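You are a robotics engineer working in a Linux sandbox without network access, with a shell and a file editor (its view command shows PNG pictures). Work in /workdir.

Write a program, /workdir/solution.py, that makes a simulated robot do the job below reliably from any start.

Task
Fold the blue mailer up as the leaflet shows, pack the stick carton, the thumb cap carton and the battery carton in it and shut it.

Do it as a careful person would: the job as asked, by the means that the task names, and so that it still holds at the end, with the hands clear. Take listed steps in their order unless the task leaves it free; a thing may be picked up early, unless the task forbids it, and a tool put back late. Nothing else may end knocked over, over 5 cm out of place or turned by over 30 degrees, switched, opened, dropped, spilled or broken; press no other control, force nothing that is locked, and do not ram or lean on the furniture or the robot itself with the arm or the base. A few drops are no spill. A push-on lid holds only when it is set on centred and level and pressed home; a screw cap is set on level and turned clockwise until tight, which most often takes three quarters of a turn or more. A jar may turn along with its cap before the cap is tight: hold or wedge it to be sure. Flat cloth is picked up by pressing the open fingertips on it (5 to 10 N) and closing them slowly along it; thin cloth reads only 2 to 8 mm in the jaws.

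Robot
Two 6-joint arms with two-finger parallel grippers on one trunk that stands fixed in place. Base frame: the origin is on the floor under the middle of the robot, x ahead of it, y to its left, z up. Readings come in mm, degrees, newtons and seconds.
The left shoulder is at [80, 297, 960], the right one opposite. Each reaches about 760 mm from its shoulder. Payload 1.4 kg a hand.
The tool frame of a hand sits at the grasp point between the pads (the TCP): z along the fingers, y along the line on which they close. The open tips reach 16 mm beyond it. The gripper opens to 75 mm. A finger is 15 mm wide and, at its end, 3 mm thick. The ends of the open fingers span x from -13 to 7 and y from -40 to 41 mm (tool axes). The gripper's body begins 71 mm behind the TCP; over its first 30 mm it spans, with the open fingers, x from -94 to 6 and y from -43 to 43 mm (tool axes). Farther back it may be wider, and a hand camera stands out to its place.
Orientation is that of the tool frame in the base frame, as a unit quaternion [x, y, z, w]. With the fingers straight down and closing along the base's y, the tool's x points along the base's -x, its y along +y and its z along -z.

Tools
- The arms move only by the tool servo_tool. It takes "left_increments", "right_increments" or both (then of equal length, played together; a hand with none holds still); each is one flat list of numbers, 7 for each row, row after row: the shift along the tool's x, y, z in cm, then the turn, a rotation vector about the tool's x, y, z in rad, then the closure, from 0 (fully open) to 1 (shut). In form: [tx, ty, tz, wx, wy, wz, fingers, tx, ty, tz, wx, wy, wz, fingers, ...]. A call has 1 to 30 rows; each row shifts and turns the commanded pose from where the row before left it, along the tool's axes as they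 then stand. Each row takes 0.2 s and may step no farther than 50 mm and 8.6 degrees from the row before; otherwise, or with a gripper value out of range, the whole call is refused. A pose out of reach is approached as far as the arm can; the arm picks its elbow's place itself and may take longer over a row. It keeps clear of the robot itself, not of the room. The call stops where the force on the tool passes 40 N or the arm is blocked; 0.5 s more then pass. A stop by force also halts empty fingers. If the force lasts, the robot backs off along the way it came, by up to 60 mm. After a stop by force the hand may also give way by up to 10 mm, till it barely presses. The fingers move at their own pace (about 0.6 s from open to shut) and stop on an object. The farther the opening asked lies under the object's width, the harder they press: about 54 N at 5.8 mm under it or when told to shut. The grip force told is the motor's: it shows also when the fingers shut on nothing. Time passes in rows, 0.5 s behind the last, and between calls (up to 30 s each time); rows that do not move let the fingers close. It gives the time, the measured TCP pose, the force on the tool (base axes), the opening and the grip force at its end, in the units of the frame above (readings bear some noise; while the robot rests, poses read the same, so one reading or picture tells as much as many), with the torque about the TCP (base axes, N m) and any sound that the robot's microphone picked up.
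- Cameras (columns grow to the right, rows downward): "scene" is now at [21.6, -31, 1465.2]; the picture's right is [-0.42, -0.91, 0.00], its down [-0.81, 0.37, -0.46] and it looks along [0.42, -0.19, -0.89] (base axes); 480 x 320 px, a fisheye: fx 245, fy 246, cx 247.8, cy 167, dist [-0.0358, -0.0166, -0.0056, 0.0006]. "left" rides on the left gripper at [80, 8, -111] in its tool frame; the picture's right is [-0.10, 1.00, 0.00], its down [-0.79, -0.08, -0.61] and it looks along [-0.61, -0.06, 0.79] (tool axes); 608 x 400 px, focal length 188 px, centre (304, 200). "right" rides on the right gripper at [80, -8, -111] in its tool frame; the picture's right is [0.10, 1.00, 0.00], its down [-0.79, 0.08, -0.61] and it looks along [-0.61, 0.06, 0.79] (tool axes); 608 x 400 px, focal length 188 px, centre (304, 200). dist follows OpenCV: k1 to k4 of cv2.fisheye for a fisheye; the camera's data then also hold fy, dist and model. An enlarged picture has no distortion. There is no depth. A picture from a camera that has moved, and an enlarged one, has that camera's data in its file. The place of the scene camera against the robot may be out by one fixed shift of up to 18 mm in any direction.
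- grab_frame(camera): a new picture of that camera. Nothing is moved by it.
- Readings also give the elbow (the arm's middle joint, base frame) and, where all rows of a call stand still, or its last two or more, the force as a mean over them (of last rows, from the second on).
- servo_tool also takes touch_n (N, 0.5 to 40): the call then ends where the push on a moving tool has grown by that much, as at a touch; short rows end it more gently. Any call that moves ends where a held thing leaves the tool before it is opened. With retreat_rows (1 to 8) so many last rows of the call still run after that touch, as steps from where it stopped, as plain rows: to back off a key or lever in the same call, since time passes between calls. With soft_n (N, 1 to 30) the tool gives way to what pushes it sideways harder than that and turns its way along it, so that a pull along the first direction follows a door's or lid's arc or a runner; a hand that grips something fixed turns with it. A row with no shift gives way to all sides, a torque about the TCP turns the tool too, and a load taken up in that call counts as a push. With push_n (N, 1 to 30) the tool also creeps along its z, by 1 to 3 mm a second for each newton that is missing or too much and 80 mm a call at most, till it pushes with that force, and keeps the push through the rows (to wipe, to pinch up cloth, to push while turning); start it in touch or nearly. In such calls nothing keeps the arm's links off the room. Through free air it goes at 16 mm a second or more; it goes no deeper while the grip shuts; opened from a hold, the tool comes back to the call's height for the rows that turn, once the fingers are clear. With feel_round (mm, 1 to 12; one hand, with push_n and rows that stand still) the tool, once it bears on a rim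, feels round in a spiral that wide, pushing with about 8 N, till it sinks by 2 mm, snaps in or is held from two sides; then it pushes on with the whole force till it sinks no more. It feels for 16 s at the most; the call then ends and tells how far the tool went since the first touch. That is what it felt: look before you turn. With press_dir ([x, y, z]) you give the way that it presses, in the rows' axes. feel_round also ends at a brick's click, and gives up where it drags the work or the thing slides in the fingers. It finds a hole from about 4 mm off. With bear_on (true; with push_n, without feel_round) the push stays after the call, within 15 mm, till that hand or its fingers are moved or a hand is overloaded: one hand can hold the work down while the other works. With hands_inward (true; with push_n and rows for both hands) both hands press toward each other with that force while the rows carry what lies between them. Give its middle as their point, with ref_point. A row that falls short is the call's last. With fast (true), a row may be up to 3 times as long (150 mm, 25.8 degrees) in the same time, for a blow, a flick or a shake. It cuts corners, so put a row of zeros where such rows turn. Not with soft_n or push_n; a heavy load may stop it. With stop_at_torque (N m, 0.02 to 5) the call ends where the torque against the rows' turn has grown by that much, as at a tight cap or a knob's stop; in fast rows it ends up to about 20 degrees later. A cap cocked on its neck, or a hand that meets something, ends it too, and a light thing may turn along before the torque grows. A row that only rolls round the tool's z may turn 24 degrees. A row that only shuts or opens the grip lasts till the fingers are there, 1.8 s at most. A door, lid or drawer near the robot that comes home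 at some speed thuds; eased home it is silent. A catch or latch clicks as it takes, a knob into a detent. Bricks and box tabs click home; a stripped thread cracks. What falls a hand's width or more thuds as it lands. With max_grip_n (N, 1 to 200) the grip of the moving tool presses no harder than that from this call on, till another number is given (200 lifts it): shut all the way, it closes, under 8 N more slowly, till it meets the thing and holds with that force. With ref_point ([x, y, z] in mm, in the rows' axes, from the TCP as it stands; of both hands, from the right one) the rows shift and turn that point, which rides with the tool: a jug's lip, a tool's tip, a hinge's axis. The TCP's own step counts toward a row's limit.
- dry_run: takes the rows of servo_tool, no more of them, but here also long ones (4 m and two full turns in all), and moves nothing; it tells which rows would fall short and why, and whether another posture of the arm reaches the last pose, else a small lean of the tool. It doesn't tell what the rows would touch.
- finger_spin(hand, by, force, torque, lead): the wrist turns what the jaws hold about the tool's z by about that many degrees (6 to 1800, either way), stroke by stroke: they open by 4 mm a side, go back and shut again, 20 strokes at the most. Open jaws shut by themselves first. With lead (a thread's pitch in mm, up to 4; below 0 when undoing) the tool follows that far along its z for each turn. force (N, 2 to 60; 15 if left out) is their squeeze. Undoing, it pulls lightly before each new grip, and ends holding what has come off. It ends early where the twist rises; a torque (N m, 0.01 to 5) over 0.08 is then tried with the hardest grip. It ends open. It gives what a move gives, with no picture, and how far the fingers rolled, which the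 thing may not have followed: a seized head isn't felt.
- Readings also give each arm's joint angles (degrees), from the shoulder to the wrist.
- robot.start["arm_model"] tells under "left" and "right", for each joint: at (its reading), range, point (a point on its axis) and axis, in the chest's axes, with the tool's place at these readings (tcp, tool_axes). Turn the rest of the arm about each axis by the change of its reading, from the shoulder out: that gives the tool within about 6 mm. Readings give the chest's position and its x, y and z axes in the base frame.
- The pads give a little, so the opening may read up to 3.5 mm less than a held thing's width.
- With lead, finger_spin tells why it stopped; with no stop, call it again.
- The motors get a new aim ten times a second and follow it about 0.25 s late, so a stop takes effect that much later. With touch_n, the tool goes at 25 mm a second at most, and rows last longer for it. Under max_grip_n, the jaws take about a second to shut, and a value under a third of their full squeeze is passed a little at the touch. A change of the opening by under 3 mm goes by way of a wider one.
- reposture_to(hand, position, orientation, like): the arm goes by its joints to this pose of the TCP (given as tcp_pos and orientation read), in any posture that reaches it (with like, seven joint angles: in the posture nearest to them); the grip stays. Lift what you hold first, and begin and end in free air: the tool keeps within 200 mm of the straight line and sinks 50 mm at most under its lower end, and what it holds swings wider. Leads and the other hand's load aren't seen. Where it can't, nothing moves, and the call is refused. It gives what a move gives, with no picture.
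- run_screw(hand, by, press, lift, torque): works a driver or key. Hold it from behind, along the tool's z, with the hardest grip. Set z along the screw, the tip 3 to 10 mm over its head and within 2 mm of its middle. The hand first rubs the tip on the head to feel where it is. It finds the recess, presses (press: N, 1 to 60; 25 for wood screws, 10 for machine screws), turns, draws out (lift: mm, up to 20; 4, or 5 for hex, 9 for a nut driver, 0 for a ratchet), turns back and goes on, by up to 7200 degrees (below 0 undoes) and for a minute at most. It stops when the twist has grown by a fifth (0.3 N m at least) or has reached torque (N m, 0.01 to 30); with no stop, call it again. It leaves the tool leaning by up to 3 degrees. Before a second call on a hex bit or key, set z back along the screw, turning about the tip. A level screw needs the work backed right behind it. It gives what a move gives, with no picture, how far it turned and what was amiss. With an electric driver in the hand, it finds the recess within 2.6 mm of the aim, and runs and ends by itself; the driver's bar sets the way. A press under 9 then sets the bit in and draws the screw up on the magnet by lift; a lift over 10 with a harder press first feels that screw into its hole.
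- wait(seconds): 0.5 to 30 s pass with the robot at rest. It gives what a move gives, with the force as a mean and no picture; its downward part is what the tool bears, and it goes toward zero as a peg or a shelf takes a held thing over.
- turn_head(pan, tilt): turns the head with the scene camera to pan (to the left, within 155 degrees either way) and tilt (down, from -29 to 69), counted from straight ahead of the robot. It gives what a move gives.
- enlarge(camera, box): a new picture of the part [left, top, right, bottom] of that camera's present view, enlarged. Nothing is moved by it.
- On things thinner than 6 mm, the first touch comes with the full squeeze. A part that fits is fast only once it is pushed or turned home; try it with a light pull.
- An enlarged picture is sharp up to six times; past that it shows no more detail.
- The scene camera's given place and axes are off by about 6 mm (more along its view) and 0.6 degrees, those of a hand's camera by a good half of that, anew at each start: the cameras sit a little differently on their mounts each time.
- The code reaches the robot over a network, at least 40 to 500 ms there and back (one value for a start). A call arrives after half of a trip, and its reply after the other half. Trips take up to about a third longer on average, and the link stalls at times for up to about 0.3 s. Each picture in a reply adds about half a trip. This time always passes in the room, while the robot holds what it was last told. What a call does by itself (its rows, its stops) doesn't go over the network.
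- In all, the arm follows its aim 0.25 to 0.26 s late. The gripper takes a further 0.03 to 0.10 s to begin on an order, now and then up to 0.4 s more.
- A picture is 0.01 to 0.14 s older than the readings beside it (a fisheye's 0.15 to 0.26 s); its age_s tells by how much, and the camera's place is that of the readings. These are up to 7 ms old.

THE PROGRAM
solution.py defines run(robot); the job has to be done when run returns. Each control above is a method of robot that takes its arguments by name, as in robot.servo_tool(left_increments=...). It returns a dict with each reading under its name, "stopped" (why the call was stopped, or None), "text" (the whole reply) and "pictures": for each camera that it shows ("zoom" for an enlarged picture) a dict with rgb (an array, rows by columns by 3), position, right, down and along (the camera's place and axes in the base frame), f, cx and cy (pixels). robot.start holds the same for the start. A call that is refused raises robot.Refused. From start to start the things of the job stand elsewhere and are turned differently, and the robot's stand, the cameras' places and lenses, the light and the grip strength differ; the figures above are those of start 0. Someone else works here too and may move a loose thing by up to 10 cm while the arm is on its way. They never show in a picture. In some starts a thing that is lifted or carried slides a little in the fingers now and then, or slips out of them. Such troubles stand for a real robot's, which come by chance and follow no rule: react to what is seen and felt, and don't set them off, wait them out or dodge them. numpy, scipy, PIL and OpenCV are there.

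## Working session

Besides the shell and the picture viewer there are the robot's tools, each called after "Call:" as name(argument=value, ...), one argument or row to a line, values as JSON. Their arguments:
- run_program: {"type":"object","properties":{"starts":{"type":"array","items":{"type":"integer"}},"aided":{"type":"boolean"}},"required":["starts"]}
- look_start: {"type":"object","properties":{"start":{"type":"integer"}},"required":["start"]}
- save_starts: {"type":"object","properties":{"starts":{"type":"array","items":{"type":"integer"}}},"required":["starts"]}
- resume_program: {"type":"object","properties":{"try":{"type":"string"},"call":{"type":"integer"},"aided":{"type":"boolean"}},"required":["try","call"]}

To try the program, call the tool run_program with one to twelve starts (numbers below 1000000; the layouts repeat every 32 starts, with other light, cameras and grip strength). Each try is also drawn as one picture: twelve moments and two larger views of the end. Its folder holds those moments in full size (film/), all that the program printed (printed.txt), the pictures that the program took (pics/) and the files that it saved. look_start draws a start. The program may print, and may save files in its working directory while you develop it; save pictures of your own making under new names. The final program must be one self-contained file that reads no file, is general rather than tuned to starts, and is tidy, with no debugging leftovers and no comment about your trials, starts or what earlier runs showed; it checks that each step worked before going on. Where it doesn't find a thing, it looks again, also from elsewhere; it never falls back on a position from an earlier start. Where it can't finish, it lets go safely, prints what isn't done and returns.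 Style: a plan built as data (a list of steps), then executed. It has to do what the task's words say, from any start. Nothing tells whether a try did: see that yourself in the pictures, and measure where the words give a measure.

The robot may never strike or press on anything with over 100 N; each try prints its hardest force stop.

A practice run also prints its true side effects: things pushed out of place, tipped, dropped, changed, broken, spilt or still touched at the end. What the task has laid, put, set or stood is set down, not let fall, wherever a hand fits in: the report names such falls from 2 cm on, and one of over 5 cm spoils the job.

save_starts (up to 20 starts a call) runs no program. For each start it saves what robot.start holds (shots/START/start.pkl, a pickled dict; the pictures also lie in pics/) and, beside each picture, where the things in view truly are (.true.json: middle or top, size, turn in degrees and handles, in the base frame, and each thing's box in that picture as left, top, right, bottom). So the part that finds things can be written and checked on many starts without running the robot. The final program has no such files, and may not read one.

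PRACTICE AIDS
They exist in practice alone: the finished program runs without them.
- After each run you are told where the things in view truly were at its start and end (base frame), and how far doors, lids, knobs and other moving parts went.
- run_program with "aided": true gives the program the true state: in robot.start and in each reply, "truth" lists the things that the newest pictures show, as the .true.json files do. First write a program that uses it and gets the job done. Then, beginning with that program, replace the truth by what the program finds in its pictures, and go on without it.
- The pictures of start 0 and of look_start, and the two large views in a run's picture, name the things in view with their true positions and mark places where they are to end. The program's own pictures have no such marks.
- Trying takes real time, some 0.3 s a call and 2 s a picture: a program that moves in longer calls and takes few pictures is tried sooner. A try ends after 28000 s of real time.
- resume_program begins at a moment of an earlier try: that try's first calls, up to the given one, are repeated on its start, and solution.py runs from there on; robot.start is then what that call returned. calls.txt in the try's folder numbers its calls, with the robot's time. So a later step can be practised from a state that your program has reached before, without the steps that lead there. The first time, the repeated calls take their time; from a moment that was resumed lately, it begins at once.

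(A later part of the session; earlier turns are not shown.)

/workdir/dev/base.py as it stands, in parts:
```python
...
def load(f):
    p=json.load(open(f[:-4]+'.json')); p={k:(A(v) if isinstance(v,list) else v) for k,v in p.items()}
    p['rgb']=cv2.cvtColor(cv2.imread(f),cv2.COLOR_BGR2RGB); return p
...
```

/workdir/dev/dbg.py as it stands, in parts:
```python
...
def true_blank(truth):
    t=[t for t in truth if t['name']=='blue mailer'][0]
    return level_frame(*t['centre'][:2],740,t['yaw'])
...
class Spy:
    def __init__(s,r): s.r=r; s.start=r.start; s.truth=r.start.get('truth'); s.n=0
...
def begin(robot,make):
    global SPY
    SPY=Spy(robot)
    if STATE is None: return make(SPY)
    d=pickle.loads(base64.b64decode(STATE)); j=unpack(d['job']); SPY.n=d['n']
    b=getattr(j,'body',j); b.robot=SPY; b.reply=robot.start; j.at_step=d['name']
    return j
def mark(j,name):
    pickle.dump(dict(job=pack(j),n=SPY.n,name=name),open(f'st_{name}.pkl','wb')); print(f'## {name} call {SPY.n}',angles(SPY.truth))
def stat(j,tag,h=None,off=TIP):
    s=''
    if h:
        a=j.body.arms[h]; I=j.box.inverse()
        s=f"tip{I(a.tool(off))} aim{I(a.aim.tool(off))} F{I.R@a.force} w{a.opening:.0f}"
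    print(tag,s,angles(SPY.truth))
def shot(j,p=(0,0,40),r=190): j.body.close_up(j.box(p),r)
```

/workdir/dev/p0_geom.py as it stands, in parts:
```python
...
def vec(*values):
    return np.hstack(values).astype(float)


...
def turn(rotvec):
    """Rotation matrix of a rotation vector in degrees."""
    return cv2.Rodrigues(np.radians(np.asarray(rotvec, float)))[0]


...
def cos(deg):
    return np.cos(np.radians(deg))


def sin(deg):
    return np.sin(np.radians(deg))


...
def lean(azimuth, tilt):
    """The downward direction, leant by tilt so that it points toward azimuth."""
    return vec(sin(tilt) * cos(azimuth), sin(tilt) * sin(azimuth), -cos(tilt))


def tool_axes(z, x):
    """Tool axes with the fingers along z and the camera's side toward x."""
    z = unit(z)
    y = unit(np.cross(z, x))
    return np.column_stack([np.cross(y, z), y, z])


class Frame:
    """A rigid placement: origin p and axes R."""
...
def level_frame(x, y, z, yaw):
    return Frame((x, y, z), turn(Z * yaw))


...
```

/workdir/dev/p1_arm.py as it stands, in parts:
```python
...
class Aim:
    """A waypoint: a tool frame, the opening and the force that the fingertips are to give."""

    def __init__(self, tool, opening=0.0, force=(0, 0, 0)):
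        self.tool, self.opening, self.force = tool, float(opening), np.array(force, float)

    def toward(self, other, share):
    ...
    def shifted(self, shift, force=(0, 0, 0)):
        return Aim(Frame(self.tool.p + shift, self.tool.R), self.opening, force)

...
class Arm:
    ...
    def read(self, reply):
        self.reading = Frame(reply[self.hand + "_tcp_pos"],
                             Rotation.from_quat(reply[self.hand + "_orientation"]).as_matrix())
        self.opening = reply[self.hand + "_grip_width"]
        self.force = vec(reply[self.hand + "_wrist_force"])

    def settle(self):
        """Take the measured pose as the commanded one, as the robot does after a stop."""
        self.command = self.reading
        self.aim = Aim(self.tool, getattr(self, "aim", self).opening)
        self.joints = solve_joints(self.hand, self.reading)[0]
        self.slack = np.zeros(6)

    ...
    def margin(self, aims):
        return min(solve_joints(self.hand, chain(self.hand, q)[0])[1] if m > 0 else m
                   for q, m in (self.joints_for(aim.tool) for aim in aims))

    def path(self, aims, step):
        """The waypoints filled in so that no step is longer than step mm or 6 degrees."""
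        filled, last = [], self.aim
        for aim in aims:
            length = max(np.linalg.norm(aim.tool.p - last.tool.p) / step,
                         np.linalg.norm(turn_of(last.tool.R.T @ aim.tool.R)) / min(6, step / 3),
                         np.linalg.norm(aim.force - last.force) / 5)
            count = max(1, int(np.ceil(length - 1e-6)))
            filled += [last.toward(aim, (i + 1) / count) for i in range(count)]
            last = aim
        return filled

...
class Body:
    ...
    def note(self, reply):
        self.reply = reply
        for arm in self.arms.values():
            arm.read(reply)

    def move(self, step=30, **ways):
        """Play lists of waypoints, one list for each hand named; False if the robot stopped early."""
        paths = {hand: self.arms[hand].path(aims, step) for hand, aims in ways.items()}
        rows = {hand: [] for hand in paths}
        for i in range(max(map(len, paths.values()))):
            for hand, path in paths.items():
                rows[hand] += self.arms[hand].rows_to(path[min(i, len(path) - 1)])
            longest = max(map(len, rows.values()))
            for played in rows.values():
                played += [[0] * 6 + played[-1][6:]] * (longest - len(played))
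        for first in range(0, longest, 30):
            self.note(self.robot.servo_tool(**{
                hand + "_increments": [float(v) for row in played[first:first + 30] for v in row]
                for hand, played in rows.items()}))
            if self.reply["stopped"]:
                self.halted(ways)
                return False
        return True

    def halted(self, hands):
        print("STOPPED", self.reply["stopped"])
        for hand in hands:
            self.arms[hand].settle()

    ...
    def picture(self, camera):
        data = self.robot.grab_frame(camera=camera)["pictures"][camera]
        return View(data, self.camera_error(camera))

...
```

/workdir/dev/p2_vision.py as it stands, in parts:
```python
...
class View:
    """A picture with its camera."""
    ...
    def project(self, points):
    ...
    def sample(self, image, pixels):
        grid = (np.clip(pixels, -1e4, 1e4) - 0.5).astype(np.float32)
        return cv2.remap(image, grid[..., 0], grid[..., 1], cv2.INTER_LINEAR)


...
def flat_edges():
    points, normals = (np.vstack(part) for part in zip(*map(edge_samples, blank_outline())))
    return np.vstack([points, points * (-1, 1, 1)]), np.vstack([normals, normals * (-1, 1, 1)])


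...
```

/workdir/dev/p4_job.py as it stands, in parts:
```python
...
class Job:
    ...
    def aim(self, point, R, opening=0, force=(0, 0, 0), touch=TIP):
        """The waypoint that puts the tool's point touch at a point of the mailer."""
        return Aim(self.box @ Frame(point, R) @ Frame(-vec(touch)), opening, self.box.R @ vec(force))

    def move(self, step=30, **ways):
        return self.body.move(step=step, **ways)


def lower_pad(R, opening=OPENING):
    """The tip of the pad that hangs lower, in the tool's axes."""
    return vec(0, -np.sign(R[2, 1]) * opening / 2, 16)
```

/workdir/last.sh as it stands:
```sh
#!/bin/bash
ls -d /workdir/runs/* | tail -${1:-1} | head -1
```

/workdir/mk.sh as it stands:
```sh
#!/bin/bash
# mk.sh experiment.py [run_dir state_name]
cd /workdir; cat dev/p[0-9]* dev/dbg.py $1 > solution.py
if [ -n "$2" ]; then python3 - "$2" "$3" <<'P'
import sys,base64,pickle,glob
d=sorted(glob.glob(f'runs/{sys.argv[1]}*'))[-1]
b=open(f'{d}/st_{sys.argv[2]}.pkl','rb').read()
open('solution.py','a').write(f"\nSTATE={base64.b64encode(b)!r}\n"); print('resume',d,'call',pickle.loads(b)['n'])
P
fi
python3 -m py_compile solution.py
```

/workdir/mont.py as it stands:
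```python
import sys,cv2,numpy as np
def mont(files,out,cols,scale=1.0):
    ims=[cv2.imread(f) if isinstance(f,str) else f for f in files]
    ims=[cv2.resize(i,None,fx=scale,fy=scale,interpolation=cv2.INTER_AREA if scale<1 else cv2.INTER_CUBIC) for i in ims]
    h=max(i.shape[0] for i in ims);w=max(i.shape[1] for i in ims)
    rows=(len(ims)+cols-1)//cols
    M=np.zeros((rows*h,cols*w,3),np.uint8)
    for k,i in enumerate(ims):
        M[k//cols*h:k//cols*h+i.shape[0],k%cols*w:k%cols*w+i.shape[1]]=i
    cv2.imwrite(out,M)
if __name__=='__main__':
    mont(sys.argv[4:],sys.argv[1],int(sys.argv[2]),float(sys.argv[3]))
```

View /workdir/runs/016_start11/film.png

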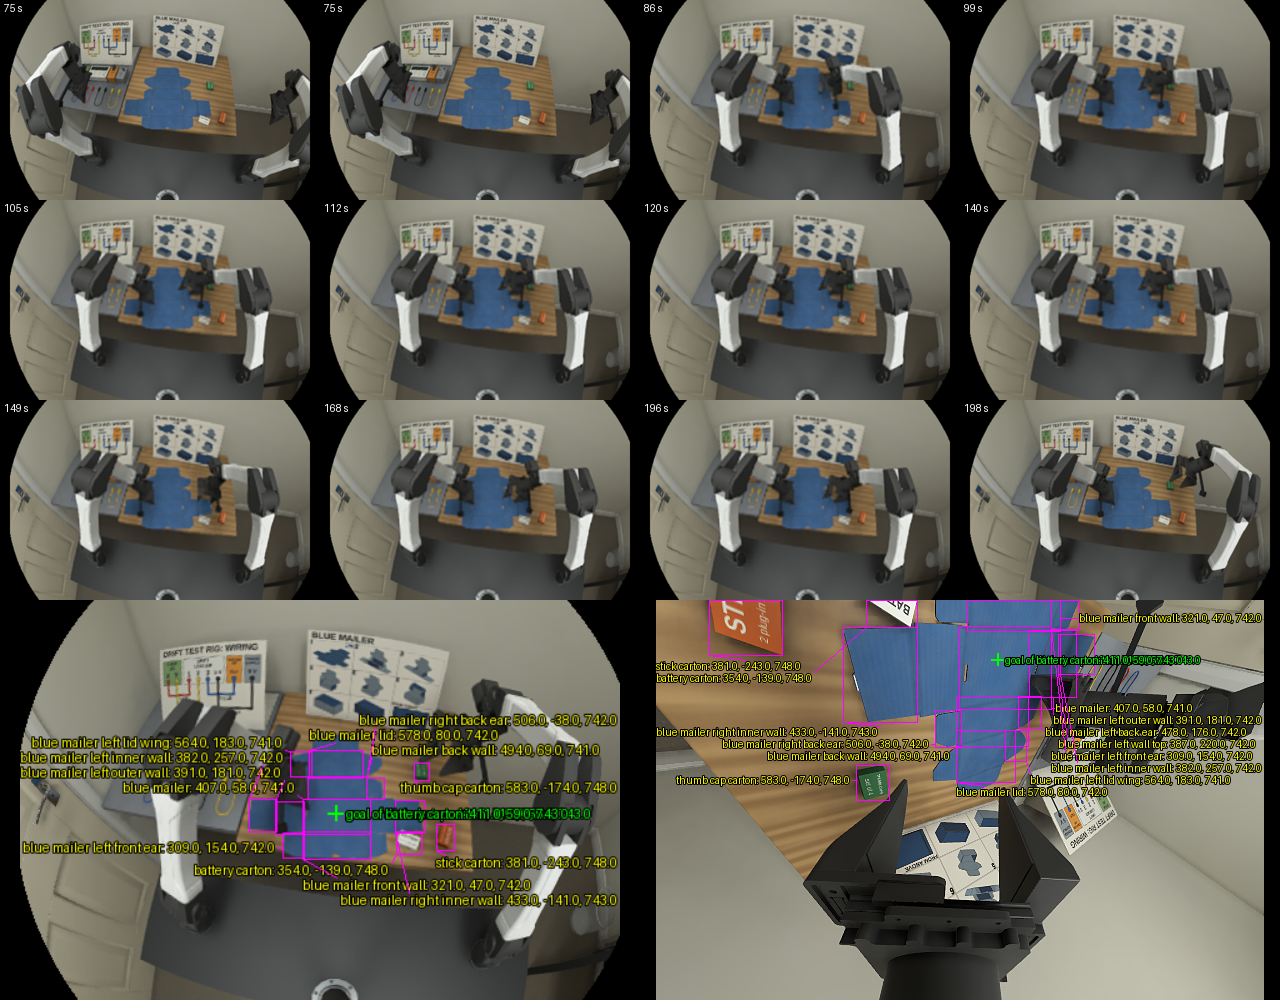

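```bash
cd /workdir && ls runs/016_start11/pics | head -30; cat runs/016_start11/calls.txt | cut -c1-100 | tail -40; cat zs.sh; ./zs.sh 4 0.7 4
```

```text
047_scene.json
047_scene.png
058_zoom.json
058_zoom.png
073_zoom.json
073_zoom.png
085_zoom.json
085_zoom.png
095_zoom.json
095_zoom.png
32 73.9 s servo_tool
33 75.4 s turn_head
34 75.5 s grab_frame
35 79.8 s servo_tool
36 85.9 s servo_tool
37 87.5 s servo_tool
38 89.1 s servo_tool
39 90.9 s servo_tool
40 92.6 s servo_tool
41 94.8 s servo_tool
42 97.0 s servo_tool
43 97.2 s enlarge
44 99.5 s servo_tool
45 102.3 s servo_tool
46 105.2 s servo_tool
47 108.7 s servo_tool
48 112.1 s servo_tool
49 116.0 s servo_tool
50 119.8 s servo_tool
51 140.4 s wait
52 142.1 s servo_tool
53 142.2 s enlarge
54 145.6 s servo_tool
55 147.0 s servo_tool
56 148.7 s servo_tool
57 150.4 s servo_tool
58 152.1 s servo_tool
59 154.3 s servo_tool
60 155.9 s servo_tool
61 157.6 s servo_tool
62 159.8 s servo_tool
63 159.9 s enlarge
64 162.3 s servo_tool
65 165.1 s servo_tool
66 168.0 s servo_tool
67 171.4 s servo_tool
68 174.9 s servo_tool
69 195.5 s wait
70 197.8 s servo_tool
71 197.9 s enlarge
#!/bin/bash
cd /workdir; python3 mont.py m.png ${1:-4} ${2:-0.9} $(ls $(./last.sh)/pics/*zoom*.png | tail -${3:-12})
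```

View /workdir/m.png

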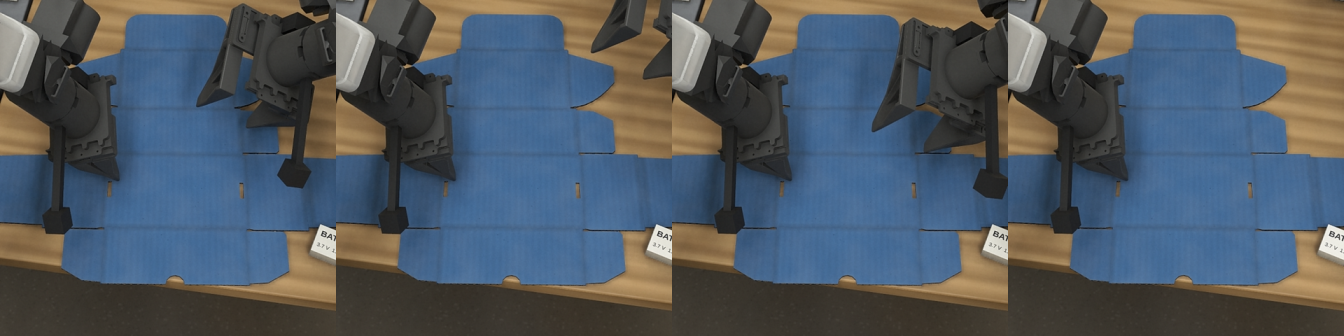

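```bash
cd /workdir && cat > dev/x2.py <<'E'
def best(j,hand,make,options,good=18):
    sc=[(min(good,j.body.arms[hand].margin(make(*o[1:])))-o[0],o) for o in options]
    s,o=max(sc,key=lambda t:t[0]); print('   choose',o,round(s+o[0],1)); return o[1:]
def padR(az,tilt,side,swing):
    z=lean(az,tilt); R=tool_axes(z,turn(Z*(az+90*side))@X); return R@turn(Y*swing)
def TT(j,hinge,az):
    hinge=vec(hinge,1.5); d=lean(az,90)
    def T(R,a,r,Fr=0,Fz=0,g=75,h=1.5):
        u=-d*cos(a)+Z*sin(a); n=-d*sin(a)-Z*cos(a)
        return j.aim(hinge+r*u+h*n,R,g,-Fr*u-Fz*Z,lower_pad(R,g))
    return T
def scoop(j,hand,hinge,az,L,top,P=7,t=3):
    T=TT(j,hinge,az)
    def mk(side,swing):
        R=padR(az,t,side,swing); return [T(R,0,L+8),T(R,45,L),T(R,90,L)]
    side,swing=best(j,hand,mk,[(abs(s)*.5,sd,s) for sd in (1,-1) for s in range(-30,31,10)])
    R=padR(az,t,side,swing); off=lower_pad(R); mv=lambda w,**k:j.move(**{hand:w},**k)
    a=T(R,0,L+8)
    mv(j.body.swing(hand,a.shifted(Z*90))+[a.shifted(Z*15),T(R,0,L+8,0,2),T(R,0,L+8,0,2)])
    mv([T(R,0,L,1,2),T(R,0,L,P,2),T(R,0,L,P,2)],step=5); stat(j,'in',hand,off)
    for a0 in range(0,top,20):
        mv([T(padR(az,t+a*.3,side,swing),a,L,P) for a in range(a0+5,a0+21,5)]); stat(j,f'up {a0+20}',hand,off)
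    shot(j,vec(hinge,30),110)
    e=j.body.arms[hand].aim
    mv([e.shifted(-j.box.R@lean(az,90)*60),e.shifted(-j.box.R@lean(az,90)*60+Z*80)]); shot(j); stat(j,'away')
def run(robot):
    j=begin(robot,Job); b=j.body
    RL=tool_axes(lean(30,25),-Y)
    j.move(left=[j.aim((-70,20,60),RL),j.aim((-70,20,10),RL),j.aim((-70,20,3),RL,0,(0,0,-3)),j.aim((-70,20,3),RL,0,(0,0,-15))]); stat(j,'hold','left')
    scoop(j,'right',(85,80),180,47,80)
    scoop(j,'right',(162,25),180,73,80)
    # drag
    j.move(left=[j.aim((-70,-10,3),RL,0,(0,0,-15))]*2,step=8); shot(j); stat(j,'drag','left')
    j.box=true_blank(SPY.truth)
    hand='right'; az=90; T=TT(j,(40,-51.5),az); L=70.7
    def mk(side,swing):
        R=padR(az,10,side,swing); return [T(R,-10,L+8),T(R,45,L),T(R,90,L),T(R,150,L)]
    side,swing=best(j,hand,mk,[(abs(s)*.5,sd,s) for sd in (1,-1) for s in range(-30,31,10)])
    R=padR(az,30,side,swing); off=lower_pad(R); mv=lambda w,**k:j.move(**{hand:w},**k)
    a=T(R,-12,L+15)
    mv(j.body.swing(hand,a.shifted(Z*110))+[a,T(R,-10,L-5),T(R,10,L-8),T(R,30,L-12)],step=15); shot(j); stat(j,'under',hand,off)
    r=58
    for top in (60,90,120,150,170):
        mv([T(R,a,r) for a in range(30,top+1,10)]+[T(R,top,r)]*2); shot(j); stat(j,f'to {top}',hand,off)
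        mv([T(R,a,r) for a in range(top,10,-10)]); shot(j); stat(j,'   back')
    j.body.robot.wait(seconds=20); shot(j); stat(j,'   wait')
E
./mk.sh dev/x2.py 014 cal
```

```text
resume runs/014_start11 call 34
```

Call:
resume_program(
  try="runs/014_start11",
  call=34,
  aided=true,
)

```text
start 11: the program ran to its end; ended at 171 s after 46 calls; force stops 1, the hardest at 40 N; side effects: none; picture: runs/017_start11/film.png
truly, at the start (base frame, mm): blue mailer middle [407.0, 59.0, 741.0], turned -83.0 degrees; stick carton middle [381.0, -243.0, 748.0], turned 163.0 degrees; blue mailer inside top [411.0, 59.0, 743.0], turned -83.0 degrees; thumb cap carton middle [583.0, -174.0, 748.0], turned 2.0 degrees; battery carton middle [354.0, -139.0, 748.0], turned -106.0 degrees; blue mailer front wall middle [321.0, 48.0, 741.0], turned to 0.0 degrees (shut 90.0, open 0.0); blue mailer right front ear middle [336.0, -59.0, 741.0], turned to -0.0 degrees (shut 90.0, open 0.0); blue mailer left front ear middle [308.0, 155.0, 741.0], turned to -0.0 degrees (shut 90.0, open 0.0); blue mailer right inner wall middle [432.0, -140.0, 741.0], turned to -0.0 degrees (shut 90.0, open 0.0); blue mailer right wall top middle [428.0, -103.0, 741.0], turned to -0.0 degrees (shut 90.0, open 0.0); blue mailer right outer wall middle [423.0, -64.0, 741.0], turned to -0.0 degrees (shut 90.0, open 0.0); blue mailer left outer wall middle [391.0, 182.0, 741.0], turned to -0.0 degrees (shut 90.0, open 0.0); blue mailer left wall top middle [386.0, 220.0, 741.0], turned to -0.0 degrees (shut 90.0, open 0.0); blue mailer back wall middle [493.0, 70.0, 741.0], turned to -0.0 degrees (shut 90.0, open 0.0); blue mailer right back ear middle [505.0, -37.0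, 741.0], turned to 0.0 degrees (shut 90.0, open 0.0); blue mailer left inner wall middle [381.0, 258.0, 741.0], turned to -0.0 degrees (shut 90.0, open 0.0)
truly, at the end (base frame, mm): blue mailer middle [409.0, 64.0, 742.0], turned -83.0 degrees; stick carton middle [381.0, -243.0, 748.0], turned 163.0 degrees; blue mailer inside top [413.0, 65.0, 743.0], turned -83.0 degrees; thumb cap carton middle [583.0, -174.0, 748.0], turned 2.0 degrees; battery carton middle [351.0, -140.0, 748.0], turned -103.0 degrees; blue mailer left outer wall middle [393.0, 187.0, 742.0], turned to 0.1 degrees (shut 90.0, open 0.0); blue mailer front wall middle [323.0, 54.0, 742.0], turned to 0.8 degrees (shut 90.0, open 0.0); blue mailer left front ear middle [311.0, 161.0, 742.0], turned to 0.0 degrees (shut 90.0, open 0.0); blue mailer right front ear middle [337.0, -53.0, 742.0], turned to 0.0 degrees (shut 90.0, open 0.0); blue mailer left wall top middle [389.0, 226.0, 742.0], turned to -0.0 degrees (shut 90.0, open 0.0); blue mailer left back ear middle [480.0, 182.0, 742.0], turned to 0.2 degrees (shut 90.0, open 0.0); blue mailer left inner wall middle [384.0, 264.0, 742.0], turned to -0.0 degrees (shut 90.0, open 0.0); blue mailer back wall middle [495.0, 75.0, 742.0], turned to -0.0 degrees (shut 90.0, open 0.0); blue mailer right outer wall middle [424.0, -59.0, 742.0], turned to -0.0 degrees (shut 90.0, open 0.0); blue mailer right wall top middle [428.0, -97.0, 742.0], turned to 5.0 degrees (shut 90.0, open 0.0); blue mailer right inner wall middle [433.0, -134.0, 748.0], turned to 4.8 degrees (shut 90.0, open 0.0)
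truly, parts that move: blue mailer front wall turns from 90 (shut) to 0 (open) degrees: 0 at the start, 0 to 0.8 on the way, 0.8 at the end; blue mailer right front ear turns from 90 (shut) to 0 (open) degrees: -0 at the start, -0 to -0 on the way, 0 at the end; blue mailer left front ear turns from 90 (shut) to 0 (open) degrees: -0 at the start, -0 to -0 on the way, 0 at the end; blue mailer right inner wall turns from 90 (shut) to 0 (open) degrees: -0 at the start, -0 to 20.8 on the way, 4.8 at the end; blue mailer right wall top turns from 90 (shut) to 0 (open) degrees: -0 at the start, -0 to 21.6 on the way, 5 at the end; blue mailer right outer wall turns from 90 (shut) to 0 (open) degrees: -0 at the start, -0 to 4.1 on the way, -0 at the end; blue mailer left outer wall turns from 90 (shut) to 0 (open) degrees: -0 at the start, -0 to 0.1 on the way, 0.1 at the end; blue mailer left wall top turns from 90 (shut) to 0 (open) degrees: -0 at the start, -0 to -0 on the way, -0 at the end
hold tip[-72.4  15.8   2.6] aim[-70.  20.   3.] F[-2.  -0.8 20.2] w0 M(407,59,741) -83 t0 
   choose (10.0, 1, -20) 18.0
STOPPED stopped in row 27 (right hand): the force on the tool passed its limit at 40 N (the readings are from after the stop); the commanded pose is now the measured one
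in tip[124.2  81.5   3.1] aim[132.  80.   0.] F[ 7.  -1.2  3.6] w75 M(409,60,741) -81 t0 
up 20 tip[124.9  81.1   6.9] aim[129.7  80.   16.2] F[ 3.9  4.7 -0.6] w75 M(408,61,741) -81 t0 RBE=3
up 40 tip[125.6  76.   11.9] aim[122.   80.   30.6] F[ 2.5  3.5 -1.1] w75 M(406,61,741) -82 t0 RBE=9
up 60 tip[109.1  59.1  14.5] aim[109.8  80.   41.5] F[-1.6  4.4 -0.9] w75 M(405,62,741) -83 t0 
up 80 tip[106.7  55.7  13.9] aim[94.6 80.  47.5] F[-0.3  2.6 -1.1] w75 M(405,62,741) -83 t0 
away  M(405,62,741) -83 t0 
   choose (0.0, 1, 0) 18.0
in tip[228.1  22.2   1.7] aim[235.  25.   0.] F[4.7 0.  2.6] w75 M(405,62,741) -83 t0 
up 20 tip[227.1  19.4  17.5] aim[231.1  25.   25.1] F[ 3.5  2.9 -1.8] w75 M(404,63,741) -84 t0 RIW=3 ROW=2 RWT=3
up 40 tip[224.   18.9  32.9] aim[218.9  25.   47.3] F[ 5.2 -0.1 -0.7] w75 M(404,63,741) -84 t0 RIW=8 ROW=3 RWT=9
up 60 tip[218.3  18.8  45. ] aim[199.8  25.   64. ] F[ 4.2 -0.5 -0.6] w75 M(404,63,741) -84 t0 RIW=13 ROW=4 RWT=13
up 80 tip[209.3  19.6  52. ] aim[176.2  25.   73.1] F[5.1 2.5 1.2] w75 M(404,63,741) -83 t0 RIW=21 RWT=22
away  M(404,63,741) -83 t0 RIW=5 RWT=5
drag tip[-75.   -8.    8.2] aim[-70. -10.   3.] F[ 0.8  3.8 -1.5] w0 M(404,63,741) -83 t0 RIW=5 RWT=5
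   choose (0.0, -1, 0) 17.1
under tip[  39.4 -104.2   26.8] aim[  40.  -103.1   29.6] F[-0.1  0.7 -1.4] w75 M(409,64,742) -83 t0 FW=1 RWT=5
to 60 tip[ 40.9 -82.4  48.5] aim[ 40.  -81.8  51. ] F[-1.2  1.  -0.5] w75 M(409,64,742) -83 t0 FW=1 RWT=5
   back  M(409,64,742) -83 t0 FW=1 RIW=5 RWT=5
to 90 tip[ 40.5 -53.8  58. ] aim[ 40.  -53.   59.5] F[ 3.1 -2.1 -0.2] w75 M(409,64,742) -83 t0 FW=1 RWT=5
   back  M(409,64,742) -83 t0 FW=1 RIW=5 RWT=5
to 120 tip[ 41.3 -25.3  50.1] aim[ 40.  -23.8  52.5] F[ 1. -2.  1.] w75 M(409,64,742) -83 t0 FW=1 RWT=5
   back  M(409,64,742) -83 t0 FW=1 RIW=5 RWT=5
to 150 tip[40.1 -3.6 29.5] aim[40.  -2.  31.8] F[ 1.4 -2.4  1. ] w75 M(409,64,742) -83 t0 FW=1 RWT=5
   back  M(409,64,742) -83 t0 FW=1 RIW=5 RWT=5
to 170 tip[40.1  3.9 11.3] aim[40.   5.4 13. ] F[ 2.5 -1.7  2. ] w75 M(409,64,742) -83 t0 FW=1 RWT=5
   back  M(409,64,742) -83 t0 FW=1 RIW=5 RWT=5
   wait  M(409,64,742) -83 t0 FW=1 RIW=5 RWT=5
```

```bash
cd /workdir && ls runs/017_start11/pics | grep png | tr '\n' ' '; sed -n 34,45p runs/017_start11/calls.txt | cut -c1-200; python3 mont.py m.png 4 0.7 $(ls runs/017_start11/pics/*zoom*.png | head -8)
```

```text
047_scene.png 057_zoom.png 059_zoom.png 068_zoom.png 070_zoom.png 072_zoom.png 076_zoom.png 078_zoom.png 080_zoom.png 083_zoom.png 085_zoom.png 088_zoom.png 090_zoom.png 093_zoom.png 095_zoom.png 098_zoom.png 100_zoom.png 103_zoom.png 34 75.5 s grab_frame
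35 79.8 s servo_tool
36 85.9 s servo_tool
37 87.9 s servo_tool
38 89.3 s servo_tool
39 90.8 s servo_tool
40 92.2 s servo_tool
41 93.7 s servo_tool
42 93.8 s enlarge
43 95.6 s servo_tool
44 95.7 s enlarge
45 98.6 s servo_tool
```

View /workdir/m.png

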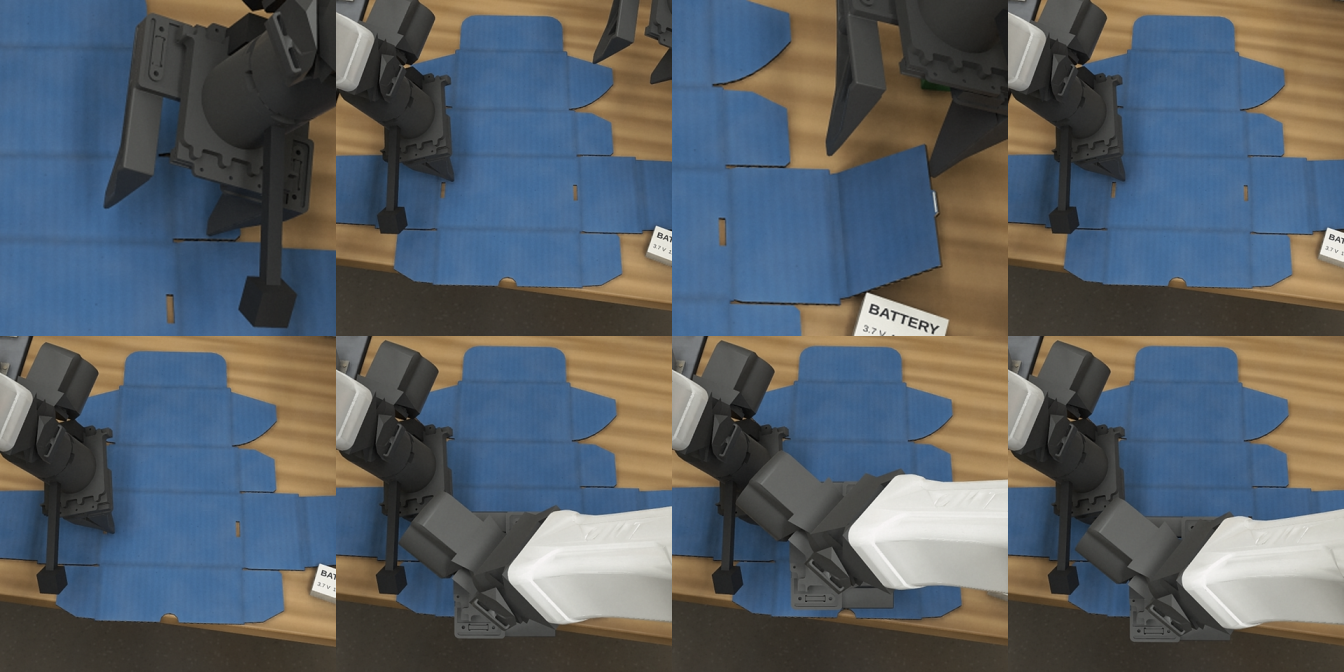

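```bash
cd /workdir
python3 - <<'P'
s=open('dev/p1_arm.py').read()
s=s.replace("self.halted(ways)","self.halted()").replace("def halted(self, hands):","def halted(self):").replace("""        for hand in hands:
            self.arms[hand].settle()""","""        for arm in self.arms.values():
            arm.settle()""")
s=s.replace('''    def __init__(self, tool, opening=0.0, force=(0, 0, 0)):
        self.tool, self.opening, self.force = tool, float(opening), np.array(force, float)
''','''    def __init__(self, tool, opening=0.0, force=(0, 0, 0), step=None):
        self.tool, self.opening, self.force = tool, float(opening), np.array(force, float)
        self.step = step

    def slowly(self, step=4):
        return Aim(self.tool, self.opening, self.force, step)
''')
s=s.replace("""    def path(self, aims, step):""","""    def path(self, aims, usual):""").replace("""        for aim in aims:
            length = max(""","""        for aim in aims:
            step = aim.step or usual
            length = max(""")
open('dev/p1_arm.py','w').write(s)
P
cat > dev/xlib.py <<'E'
def best(j,hand,make,options,good=18):
    sc=[(min(good,j.body.arms[hand].margin(make(*o[1:])))-o[0],o) for o in options]
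    s,o=max(sc,key=lambda t:t[0]); print('   choose',o,round(s+o[0],1)); return o[1:]
def padR(az,tilt,side,swing):
    z=lean(az,tilt); R=tool_axes(z,turn(Z*(az+90*side))@X); return R@turn(Y*swing)
def TT(j,hinge,az):
    hinge=vec(hinge,1.5); d=lean(az,90)
    def T(R,a,r,Fr=0,Fz=0,g=75,h=1.5,Ft=0):
        u=-d*cos(a)+Z*sin(a); n=-d*sin(a)-Z*cos(a)
        return j.aim(hinge+r*u+h*n,R,g,-Fr*u-Fz*Z-Ft*n,lower_pad(R,g))
    return T
def hold(j,hand,p,R,F=15):
    p=vec(p,3)
    j.move(**{hand:[j.aim(p+Z*60,R),j.aim(p+Z*12,R),j.aim(p,R,0,(0,0,-2)).slowly(),j.aim(p,R,0,(0,0,-F))]})
E
cat > dev/x3.py <<'E'
def run(robot):
    j=begin(robot,Job); b=j.body
    RL=tool_axes(lean(30,25),-Y)
    hold(j,'left',(-40,10),RL); stat(j,'hold','left')
    j.move(left=[j.aim((-40,-25,3),RL,0,(0,-5,-15))]*2+[j.aim((-40,-25,3),RL,0,(0,0,-15))],step=8); shot(j); stat(j,'drag','left')
    j.box=true_blank(SPY.truth)
    hand='right'; az=90; T=TT(j,(50,-51.5),az); L=70.7
    def mk(side,swing):
        R=padR(az,30,side,swing); return [T(R,-10,L+8),T(R,45,L),T(R,90,L),T(R,150,L)]
    side,swing=best(j,hand,mk,[(abs(s)*.5,sd,s) for sd in (1,-1) for s in range(-30,31,10)])
    R=padR(az,30,side,swing); off=lower_pad(R); mv=lambda w,**k:j.move(**{hand:w},**k)
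    a=T(R,-12,L+15)
    mv(j.body.swing(hand,a.shifted(Z*110))+[a.shifted(Z*30),a.slowly(10),T(R,-10,L-5).slowly(8),T(R,10,L-8).slowly(8),T(R,30,L-12).slowly(8)]); shot(j); stat(j,'under',hand,off)
    r=55
    for top in (60,90,120,150):
        mv([T(R,a,r) for a in range(30,top+1,10)]+[T(R,top,r,Ft=3)]*2); shot(j); stat(j,f'to {top}',hand,off)
        mv([T(R,a,r) for a in range(top,10,-10)]); shot(j); stat(j,'   back')
    j.body.robot.wait(seconds=20); shot(j); stat(j,'   wait')
E
sed -i 's#cat dev/p\[0-9\]\* dev/dbg.py \$1#cat dev/p[0-9]* dev/dbg.py dev/xlib.py $1#' mk.sh; ./mk.sh dev/x3.py 014 cal
```

```text
resume runs/014_start11 call 34
```

Call:
resume_program(
  try="runs/014_start11",
  call=34,
  aided=true,
)

```text
start 11: the program ran to its end; ended at 131 s after 24 calls; force stops 0; side effects: spares box is still touched; picture: runs/018_start11/film.png
truly, at the start (base frame, mm): blue mailer middle [407.0, 59.0, 741.0], turned -83.0 degrees; stick carton middle [381.0, -243.0, 748.0], turned 163.0 degrees; blue mailer inside top [411.0, 59.0, 743.0], turned -83.0 degrees; thumb cap carton middle [583.0, -174.0, 748.0], turned 2.0 degrees; battery carton middle [354.0, -139.0, 748.0], turned -106.0 degrees; blue mailer front wall middle [321.0, 48.0, 741.0], turned to 0.0 degrees (shut 90.0, open 0.0); blue mailer right front ear middle [336.0, -59.0, 741.0], turned to -0.0 degrees (shut 90.0, open 0.0); blue mailer left front ear middle [308.0, 155.0, 741.0], turned to -0.0 degrees (shut 90.0, open 0.0); blue mailer right inner wall middle [432.0, -140.0, 741.0], turned to -0.0 degrees (shut 90.0, open 0.0); blue mailer right wall top middle [428.0, -103.0, 741.0], turned to -0.0 degrees (shut 90.0, open 0.0); blue mailer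 right outer wall middle [423.0, -64.0, 741.0], turned to -0.0 degrees (shut 90.0, open 0.0); blue mailer left outer wall middle [391.0, 182.0, 741.0], turned to -0.0 degrees (shut 90.0, open 0.0); blue mailer left wall top middle [386.0, 220.0, 741.0], turned to -0.0 degrees (shut 90.0, open 0.0); blue mailer back wall middle [493.0, 70.0, 741.0], turned to -0.0 degrees (shut 90.0, open 0.0); blue mailer right back ear middle [505.0, -37.0, 741.0], turned to 0.0 degrees (shut 90.0, open 0.0); blue mailer left inner wall middle [381.0, 258.0, 741.0], turned to -0.0 degrees (shut 90.0, open 0.0)
truly, at the end (base frame, mm): blue mailer middle [402.0, 57.0, 741.0], turned -82.0 degrees; stick carton middle [381.0, -243.0, 748.0], turned 163.0 degrees; blue mailer inside top [406.0, 57.0, 743.0], turned -82.0 degrees; thumb cap carton middle [583.0, -174.0, 748.0], turned 2.0 degrees; battery carton middle [352.0, -140.0, 748.0], turned -105.0 degrees; blue mailer left outer wall middle [384.0, 179.0, 742.0], turned to 0.0 degrees (shut 90.0, open 0.0); blue mailer back wall middle [488.0, 69.0, 742.0], turned to 0.0 degrees (shut 90.0, open 0.0); blue mailer front wall middle [316.0, 44.0, 742.0], turned to 0.0 degrees (shut 90.0, open 0.0); blue mailer left back ear middle [471.0, 176.0, 742.0], turned to 0.0 degrees (shut 90.0, open 0.0); blue mailer left front ear middle [302.0, 151.0, 742.0], turned to 0.0 degrees (shut 90.0, open 0.0); blue mailer right outer wall middle [420.0, -66.0, 742.0], turned to 0.1 degrees (shut 90.0, open 0.0); blue mailer left wall top middle [378.0, 218.0, 742.0], turned to -0.0 degrees (shut 90.0, open 0.0); blue mailer right back ear middle [502.0, -37.0, 742.0], turned to 0.0 degrees (shut 90.0, open 0.0); blue mailer right front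 ear middle [333.0, -62.0, 742.0], turned to 0.0 degrees (shut 90.0, open 0.0); blue mailer right wall top middle [426.0, -104.0, 742.0], turned to -0.0 degrees (shut 90.0, open 0.0); blue mailer left inner wall middle [373.0, 255.0, 742.0], turned to -0.0 degrees (shut 90.0, open 0.0)
truly, parts that move: blue mailer front wall turns from 90 (shut) to 0 (open) degrees: 0 at the start, 0 to 5.3 on the way, 0 at the end; blue mailer right front ear turns from 90 (shut) to 0 (open) degrees: -0 at the start, -0 to -0 on the way, 0 at the end; blue mailer left front ear turns from 90 (shut) to 0 (open) degrees: -0 at the start, -0 to -0 on the way, 0 at the end; blue mailer right inner wall turns from 90 (shut) to 0 (open) degrees: -0 at the start, -0 to -0 on the way, -0 at the end; blue mailer right wall top turns from 90 (shut) to 0 (open) degrees: -0 at the start, -0 to -0 on the way, -0 at the end; blue mailer right outer wall turns from 90 (shut) to 0 (open) degrees: -0 at the start, -0 to 0.2 on the way, 0.1 at the end; blue mailer left outer wall turns from 90 (shut) to 0 (open) degrees: -0 at the start, -0 to 0.1 on the way, 0 at the end; blue mailer left wall top turns from 90 (shut) to 0 (open) degrees: -0 at the start, -0 to -0 on the way, -0 at the end
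hold tip[-42.7   6.2   2.6] aim[-40.  10.   3.] F[-2.3 -1.2 19.9] w0 M(407,59,741) -83 t0 
drag tip[-42.3  -3.6   3.5] aim[-40. -25.   3.] F[ 0.3  2.4 11.2] w0 M(402,57,741) -82 t0 
   choose (0.0, -1, 0) 18.0
under tip[  54.5 -114.7   21. ] aim[  50.  -103.1   29.6] F[-0.3 -0.6 -2.4] w75 M(402,57,741) -82 t0 
to 60 tip[ 48.6 -70.   55.6] aim[ 50.  -80.3  48.4] F[ 0.4 -0.7 -1.1] w75 M(402,57,741) -82 t0 
   back  M(402,57,741) -82 t0 
to 90 tip[ 49.6 -43.   60.5] aim[ 50.  -53.   56.5] F[ 2.  -3.3  0.8] w75 M(402,57,741) -82 t0 
   back  M(402,57,741) -82 t0 
to 120 tip[ 50.5 -18.6  49.3] aim[ 50.  -25.3  49.9] F[ 0.2 -1.4  0.8] w75 M(402,57,741) -82 t0 
   back  M(402,57,741) -82 t0 
to 150 tip[ 47.1 -16.8  45.6] aim[50.  -4.6 30.3] F[0.1 0.2 0.7] w75 M(402,57,741) -82 t0 
   back  M(402,57,741) -82 t0 
   wait  M(402,57,741) -82 t0
```

```bash
cd /workdir && python3 - <<'P'
s=open('dev/x3.py').read()
s=s.replace("hold(j,'left',(-40,10),RL); stat(j,'hold','left')","hold(j,'left',(-15,40),RL,4); stat(j,'hold','left')")
s=s.replace("j.move(left=[j.aim((-40,-25,3),RL,0,(0,-5,-15))]*2+[j.aim((-40,-25,3),RL,0,(0,0,-15))],step=8); shot(j); stat(j,'drag','left')\n    j.box=true_blank(SPY.truth)",
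"j.move(left=[j.aim((-15,0,3),RL,0,(0,-2,-4))]*2+[j.aim((-15,0,3),RL,0,(0,0,-4))],step=8); shot(j); stat(j,'drag','left')\n    j.move(left=[j.aim((-15,0,40),RL)]); j.box=true_blank(SPY.truth); hold(j,'left',(-75,-20),RL); mark(j,'drag')")
open('dev/x3.py','w').write(s)
P
./mk.sh dev/x3.py 014 cal
```

```text
resume runs/014_start11 call 34
```

Call:
resume_program(
  try="runs/014_start11",
  call=34,
  aided=true,
)

```text
start 11: the program ran to its end; ended at 139 s after 26 calls; force stops 0; side effects: spares box is still touched; picture: runs/019_start11/film.png
truly, at the start (base frame, mm): blue mailer middle [407.0, 59.0, 741.0], turned -83.0 degrees; stick carton middle [381.0, -243.0, 748.0], turned 163.0 degrees; blue mailer inside top [411.0, 59.0, 743.0], turned -83.0 degrees; thumb cap carton middle [583.0, -174.0, 748.0], turned 2.0 degrees; battery carton middle [354.0, -139.0, 748.0], turned -106.0 degrees; blue mailer front wall middle [321.0, 48.0, 741.0], turned to 0.0 degrees (shut 90.0, open 0.0); blue mailer right front ear middle [336.0, -59.0, 741.0], turned to -0.0 degrees (shut 90.0, open 0.0); blue mailer left front ear middle [308.0, 155.0, 741.0], turned to -0.0 degrees (shut 90.0, open 0.0); blue mailer right inner wall middle [432.0, -140.0, 741.0], turned to -0.0 degrees (shut 90.0, open 0.0); blue mailer right wall top middle [428.0, -103.0, 741.0], turned to -0.0 degrees (shut 90.0, open 0.0); blue mailer right outer wall middle [423.0, -64.0, 741.0], turned to -0.0 degrees (shut 90.0, open 0.0); blue mailer left outer wall middle [391.0, 182.0, 741.0], turned to -0.0 degrees (shut 90.0, open 0.0); blue mailer left wall top middle [386.0, 220.0, 741.0], turned to -0.0 degrees (shut 90.0, open 0.0); blue mailer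 back wall middle [493.0, 70.0, 741.0], turned to -0.0 degrees (shut 90.0, open 0.0); blue mailer right back ear middle [505.0, -37.0, 741.0], turned to 0.0 degrees (shut 90.0, open 0.0); blue mailer left inner wall middle [381.0, 258.0, 741.0], turned to -0.0 degrees (shut 90.0, open 0.0)
truly, at the end (base frame, mm): blue mailer middle [405.0, 57.0, 741.0], turned -72.0 degrees; stick carton middle [381.0, -243.0, 748.0], turned 163.0 degrees; blue mailer inside top [409.0, 58.0, 743.0], turned -72.0 degrees; thumb cap carton middle [583.0, -174.0, 748.0], turned 2.0 degrees; battery carton middle [347.0, -143.0, 748.0], turned -102.0 degrees; blue mailer left outer wall middle [367.0, 175.0, 742.0], turned to 0.4 degrees (shut 90.0, open 0.0); blue mailer front wall middle [322.0, 31.0, 744.0], turned to 4.8 degrees (shut 90.0, open 0.0); blue mailer left front ear middle [291.0, 134.0, 745.0], turned to 1.2 degrees (shut 90.0, open 0.0); blue mailer right front ear middle [356.0, -72.0, 744.0], turned to -0.1 degrees (shut 90.0, open 0.0); blue mailer left wall top middle [355.0, 212.0, 742.0], turned to 0.0 degrees (shut 90.0, open 0.0); blue mailer left back ear middle [453.0, 186.0, 742.0], turned to 0.9 degrees (shut 90.0, open 0.0); blue mailer left inner wall middle [344.0, 248.0, 742.0], turned to 0.0 degrees (shut 90.0, open 0.0); blue mailer right outer wall middle [443.0, -61.0, 742.0], turned to 0.2 degrees (shut 90.0, open 0.0); blue mailer back wall middle [488.0, 84.0, 742.0], turned to -0.0 degrees (shut 90.0, open 0.0); blue mailer right wall top middle [455.0, -98.0, 742.0], turned to -0.0 degrees (shut 90.0, open 0.0); blue mailer right inner wall middle [466.0, -134.0, 742.0], turned to -0.0 degrees (shut 90.0, open 0.0)
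truly, parts that move: blue mailer front wall turns from 90 (shut) to 0 (open) degrees: 0 at the start, 0 to 22.4 on the way, 4.8 at the end; blue mailer right front ear turns from 90 (shut) to 0 (open) degrees: -0 at the start, -0.1 to -0 on the way, -0.1 at the end; blue mailer left front ear turns from 90 (shut) to 0 (open) degrees: -0 at the start, -0 to 2.9 on the way, 1.2 at the end; blue mailer right inner wall turns from 90 (shut) to 0 (open) degrees: -0 at the start, -0 to -0 on the way, -0 at the end; blue mailer right wall top turns from 90 (shut) to 0 (open) degrees: -0 at the start, -0 to -0 on the way, -0 at the end; blue mailer right outer wall turns from 90 (shut) to 0 (open) degrees: -0 at the start, -0 to 0.2 on the way, 0.2 at the end; blue mailer left outer wall turns from 90 (shut) to 0 (open) degrees: -0 at the start, -0 to 5 on the way, 0.4 at the end; blue mailer left wall top turns from 90 (shut) to 0 (open) degrees: -0 at the start, -0 to -0 on the way, 0 at the end
hold tip[-17.   35.5   4.3] aim[-15.  40.   3.] F[-2.2 -1.3  8.1] w0 M(407,59,741) -83 t0 
drag tip[-13.7   9.8   5.2] aim[-15.   0.   3.] F[0.  0.4 3.3] w0 M(391,52,741) -80 t0 
## drag call 39 M(390,52,741) -80 t0 
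   choose (0.0, -1, 0) 18.0
under tip[  53.4 -118.1   18.8] aim[  50.  -103.1   29.6] F[-0.4 -1.  -3.3] w75 M(391,52,743) -80 t1 FW=13 LBE=1 LOW=2
to 60 tip[ 63.4 -93.5  39.6] aim[ 50.  -80.3  48.4] F[ 1.8 -2.8 -4.5] w75 M(404,58,749) -72 t5 FW=22 LBE=4 LFE=3 LOW=5
   back  M(404,58,741) -72 t0 FW=5 LBE=1 LFE=1
to 90 tip[ 50.9 -44.5  59.2] aim[ 50.  -53.   56.5] F[ 0.8 -2.2  0.3] w75 M(404,58,741) -72 t0 FW=5 LBE=1 LFE=1
   back  M(404,58,741) -72 t0 FW=5 LBE=1 LFE=1
to 120 tip[ 51.2 -20.6  48.9] aim[ 50.  -25.3  49.9] F[ 1.6 -1.5  0.3] w75 M(404,58,741) -72 t0 FW=5 LBE=1 LFE=1
   back  M(405,57,741) -72 t0 FW=5 LBE=1 LFE=1
to 150 tip[53.2 -8.9 22.8] aim[50.  -4.6 30.3] F[ 1.5 -2.2  1.2] w75 M(405,57,741) -72 t0 FW=5 LBE=1 LFE=1
   back  M(405,57,741) -72 t0 FW=5 LBE=1 LFE=1
   wait  M(405,57,741) -72 t0 FW=5 LBE=1 LFE=1
```

```bash
cd /workdir
cat > dev/lay.py <<'E'
import pickle,json,glob,sys
exec(''.join(open(f).read() for f in sorted(glob.glob('dev/p[0-2]*'))))
tiles=[]
for n in range(32):
    st=pickle.load(open(f'shots/{n}/start.pkl','rb'))
    v=View(st['pictures']['scene'],Frame())
    xs=np.arange(900,50,-4.);ys=np.arange(650,-450,-5.5)
    P=np.stack([*np.meshgrid(xs,ys,indexing='ij'),np.full((len(xs),len(ys)),740.)],-1)
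    xs=np.arange(950,50,-5.);ys=np.arange(650,-450,-5.)
    P=np.stack([*np.meshgrid(xs,ys,indexing='ij'),np.full((len(xs),len(ys)),740.)],-1)
    im=v.sample(v.rgb,v.project(P)).copy()
    px=lambda x,y:(int((650-y)/5),int((950-x)/5))
    T={t['name']:t for f in glob.glob(f'shots/{n}/pics/*.true.json') for t in json.load(open(f))['things']}
    for s in(1,-1): cv2.circle(im,px(60,300*s),98,(0,255,0),1)
    m=T.get('blue mailer')
    if m:
        B=level_frame(*m['centre'][:2],740,m['yaw'])
        pts=B(flat_edges()[0])
        for p in pts: im[px(*p[:2])[::-1]]=(255,255,0) if 0<=px(*p[:2])[0]<220 else 0
    for k,t in T.items():
        if 'carton' in k: cv2.circle(im,px(*t['centre'][:2]),5,(255,0,0),1)
    cv2.putText(im,str(n),(2,14),0,.5,(255,255,255),2); tiles.append(im)
M=np.vstack([np.hstack((tiles+[tiles[0]*0]*4)[i:i+7]) for i in range(0,32,7)])
cv2.imwrite('m.png',M[...,::-1])
E
python3 dev/lay.py
```

```text
(no output)
```

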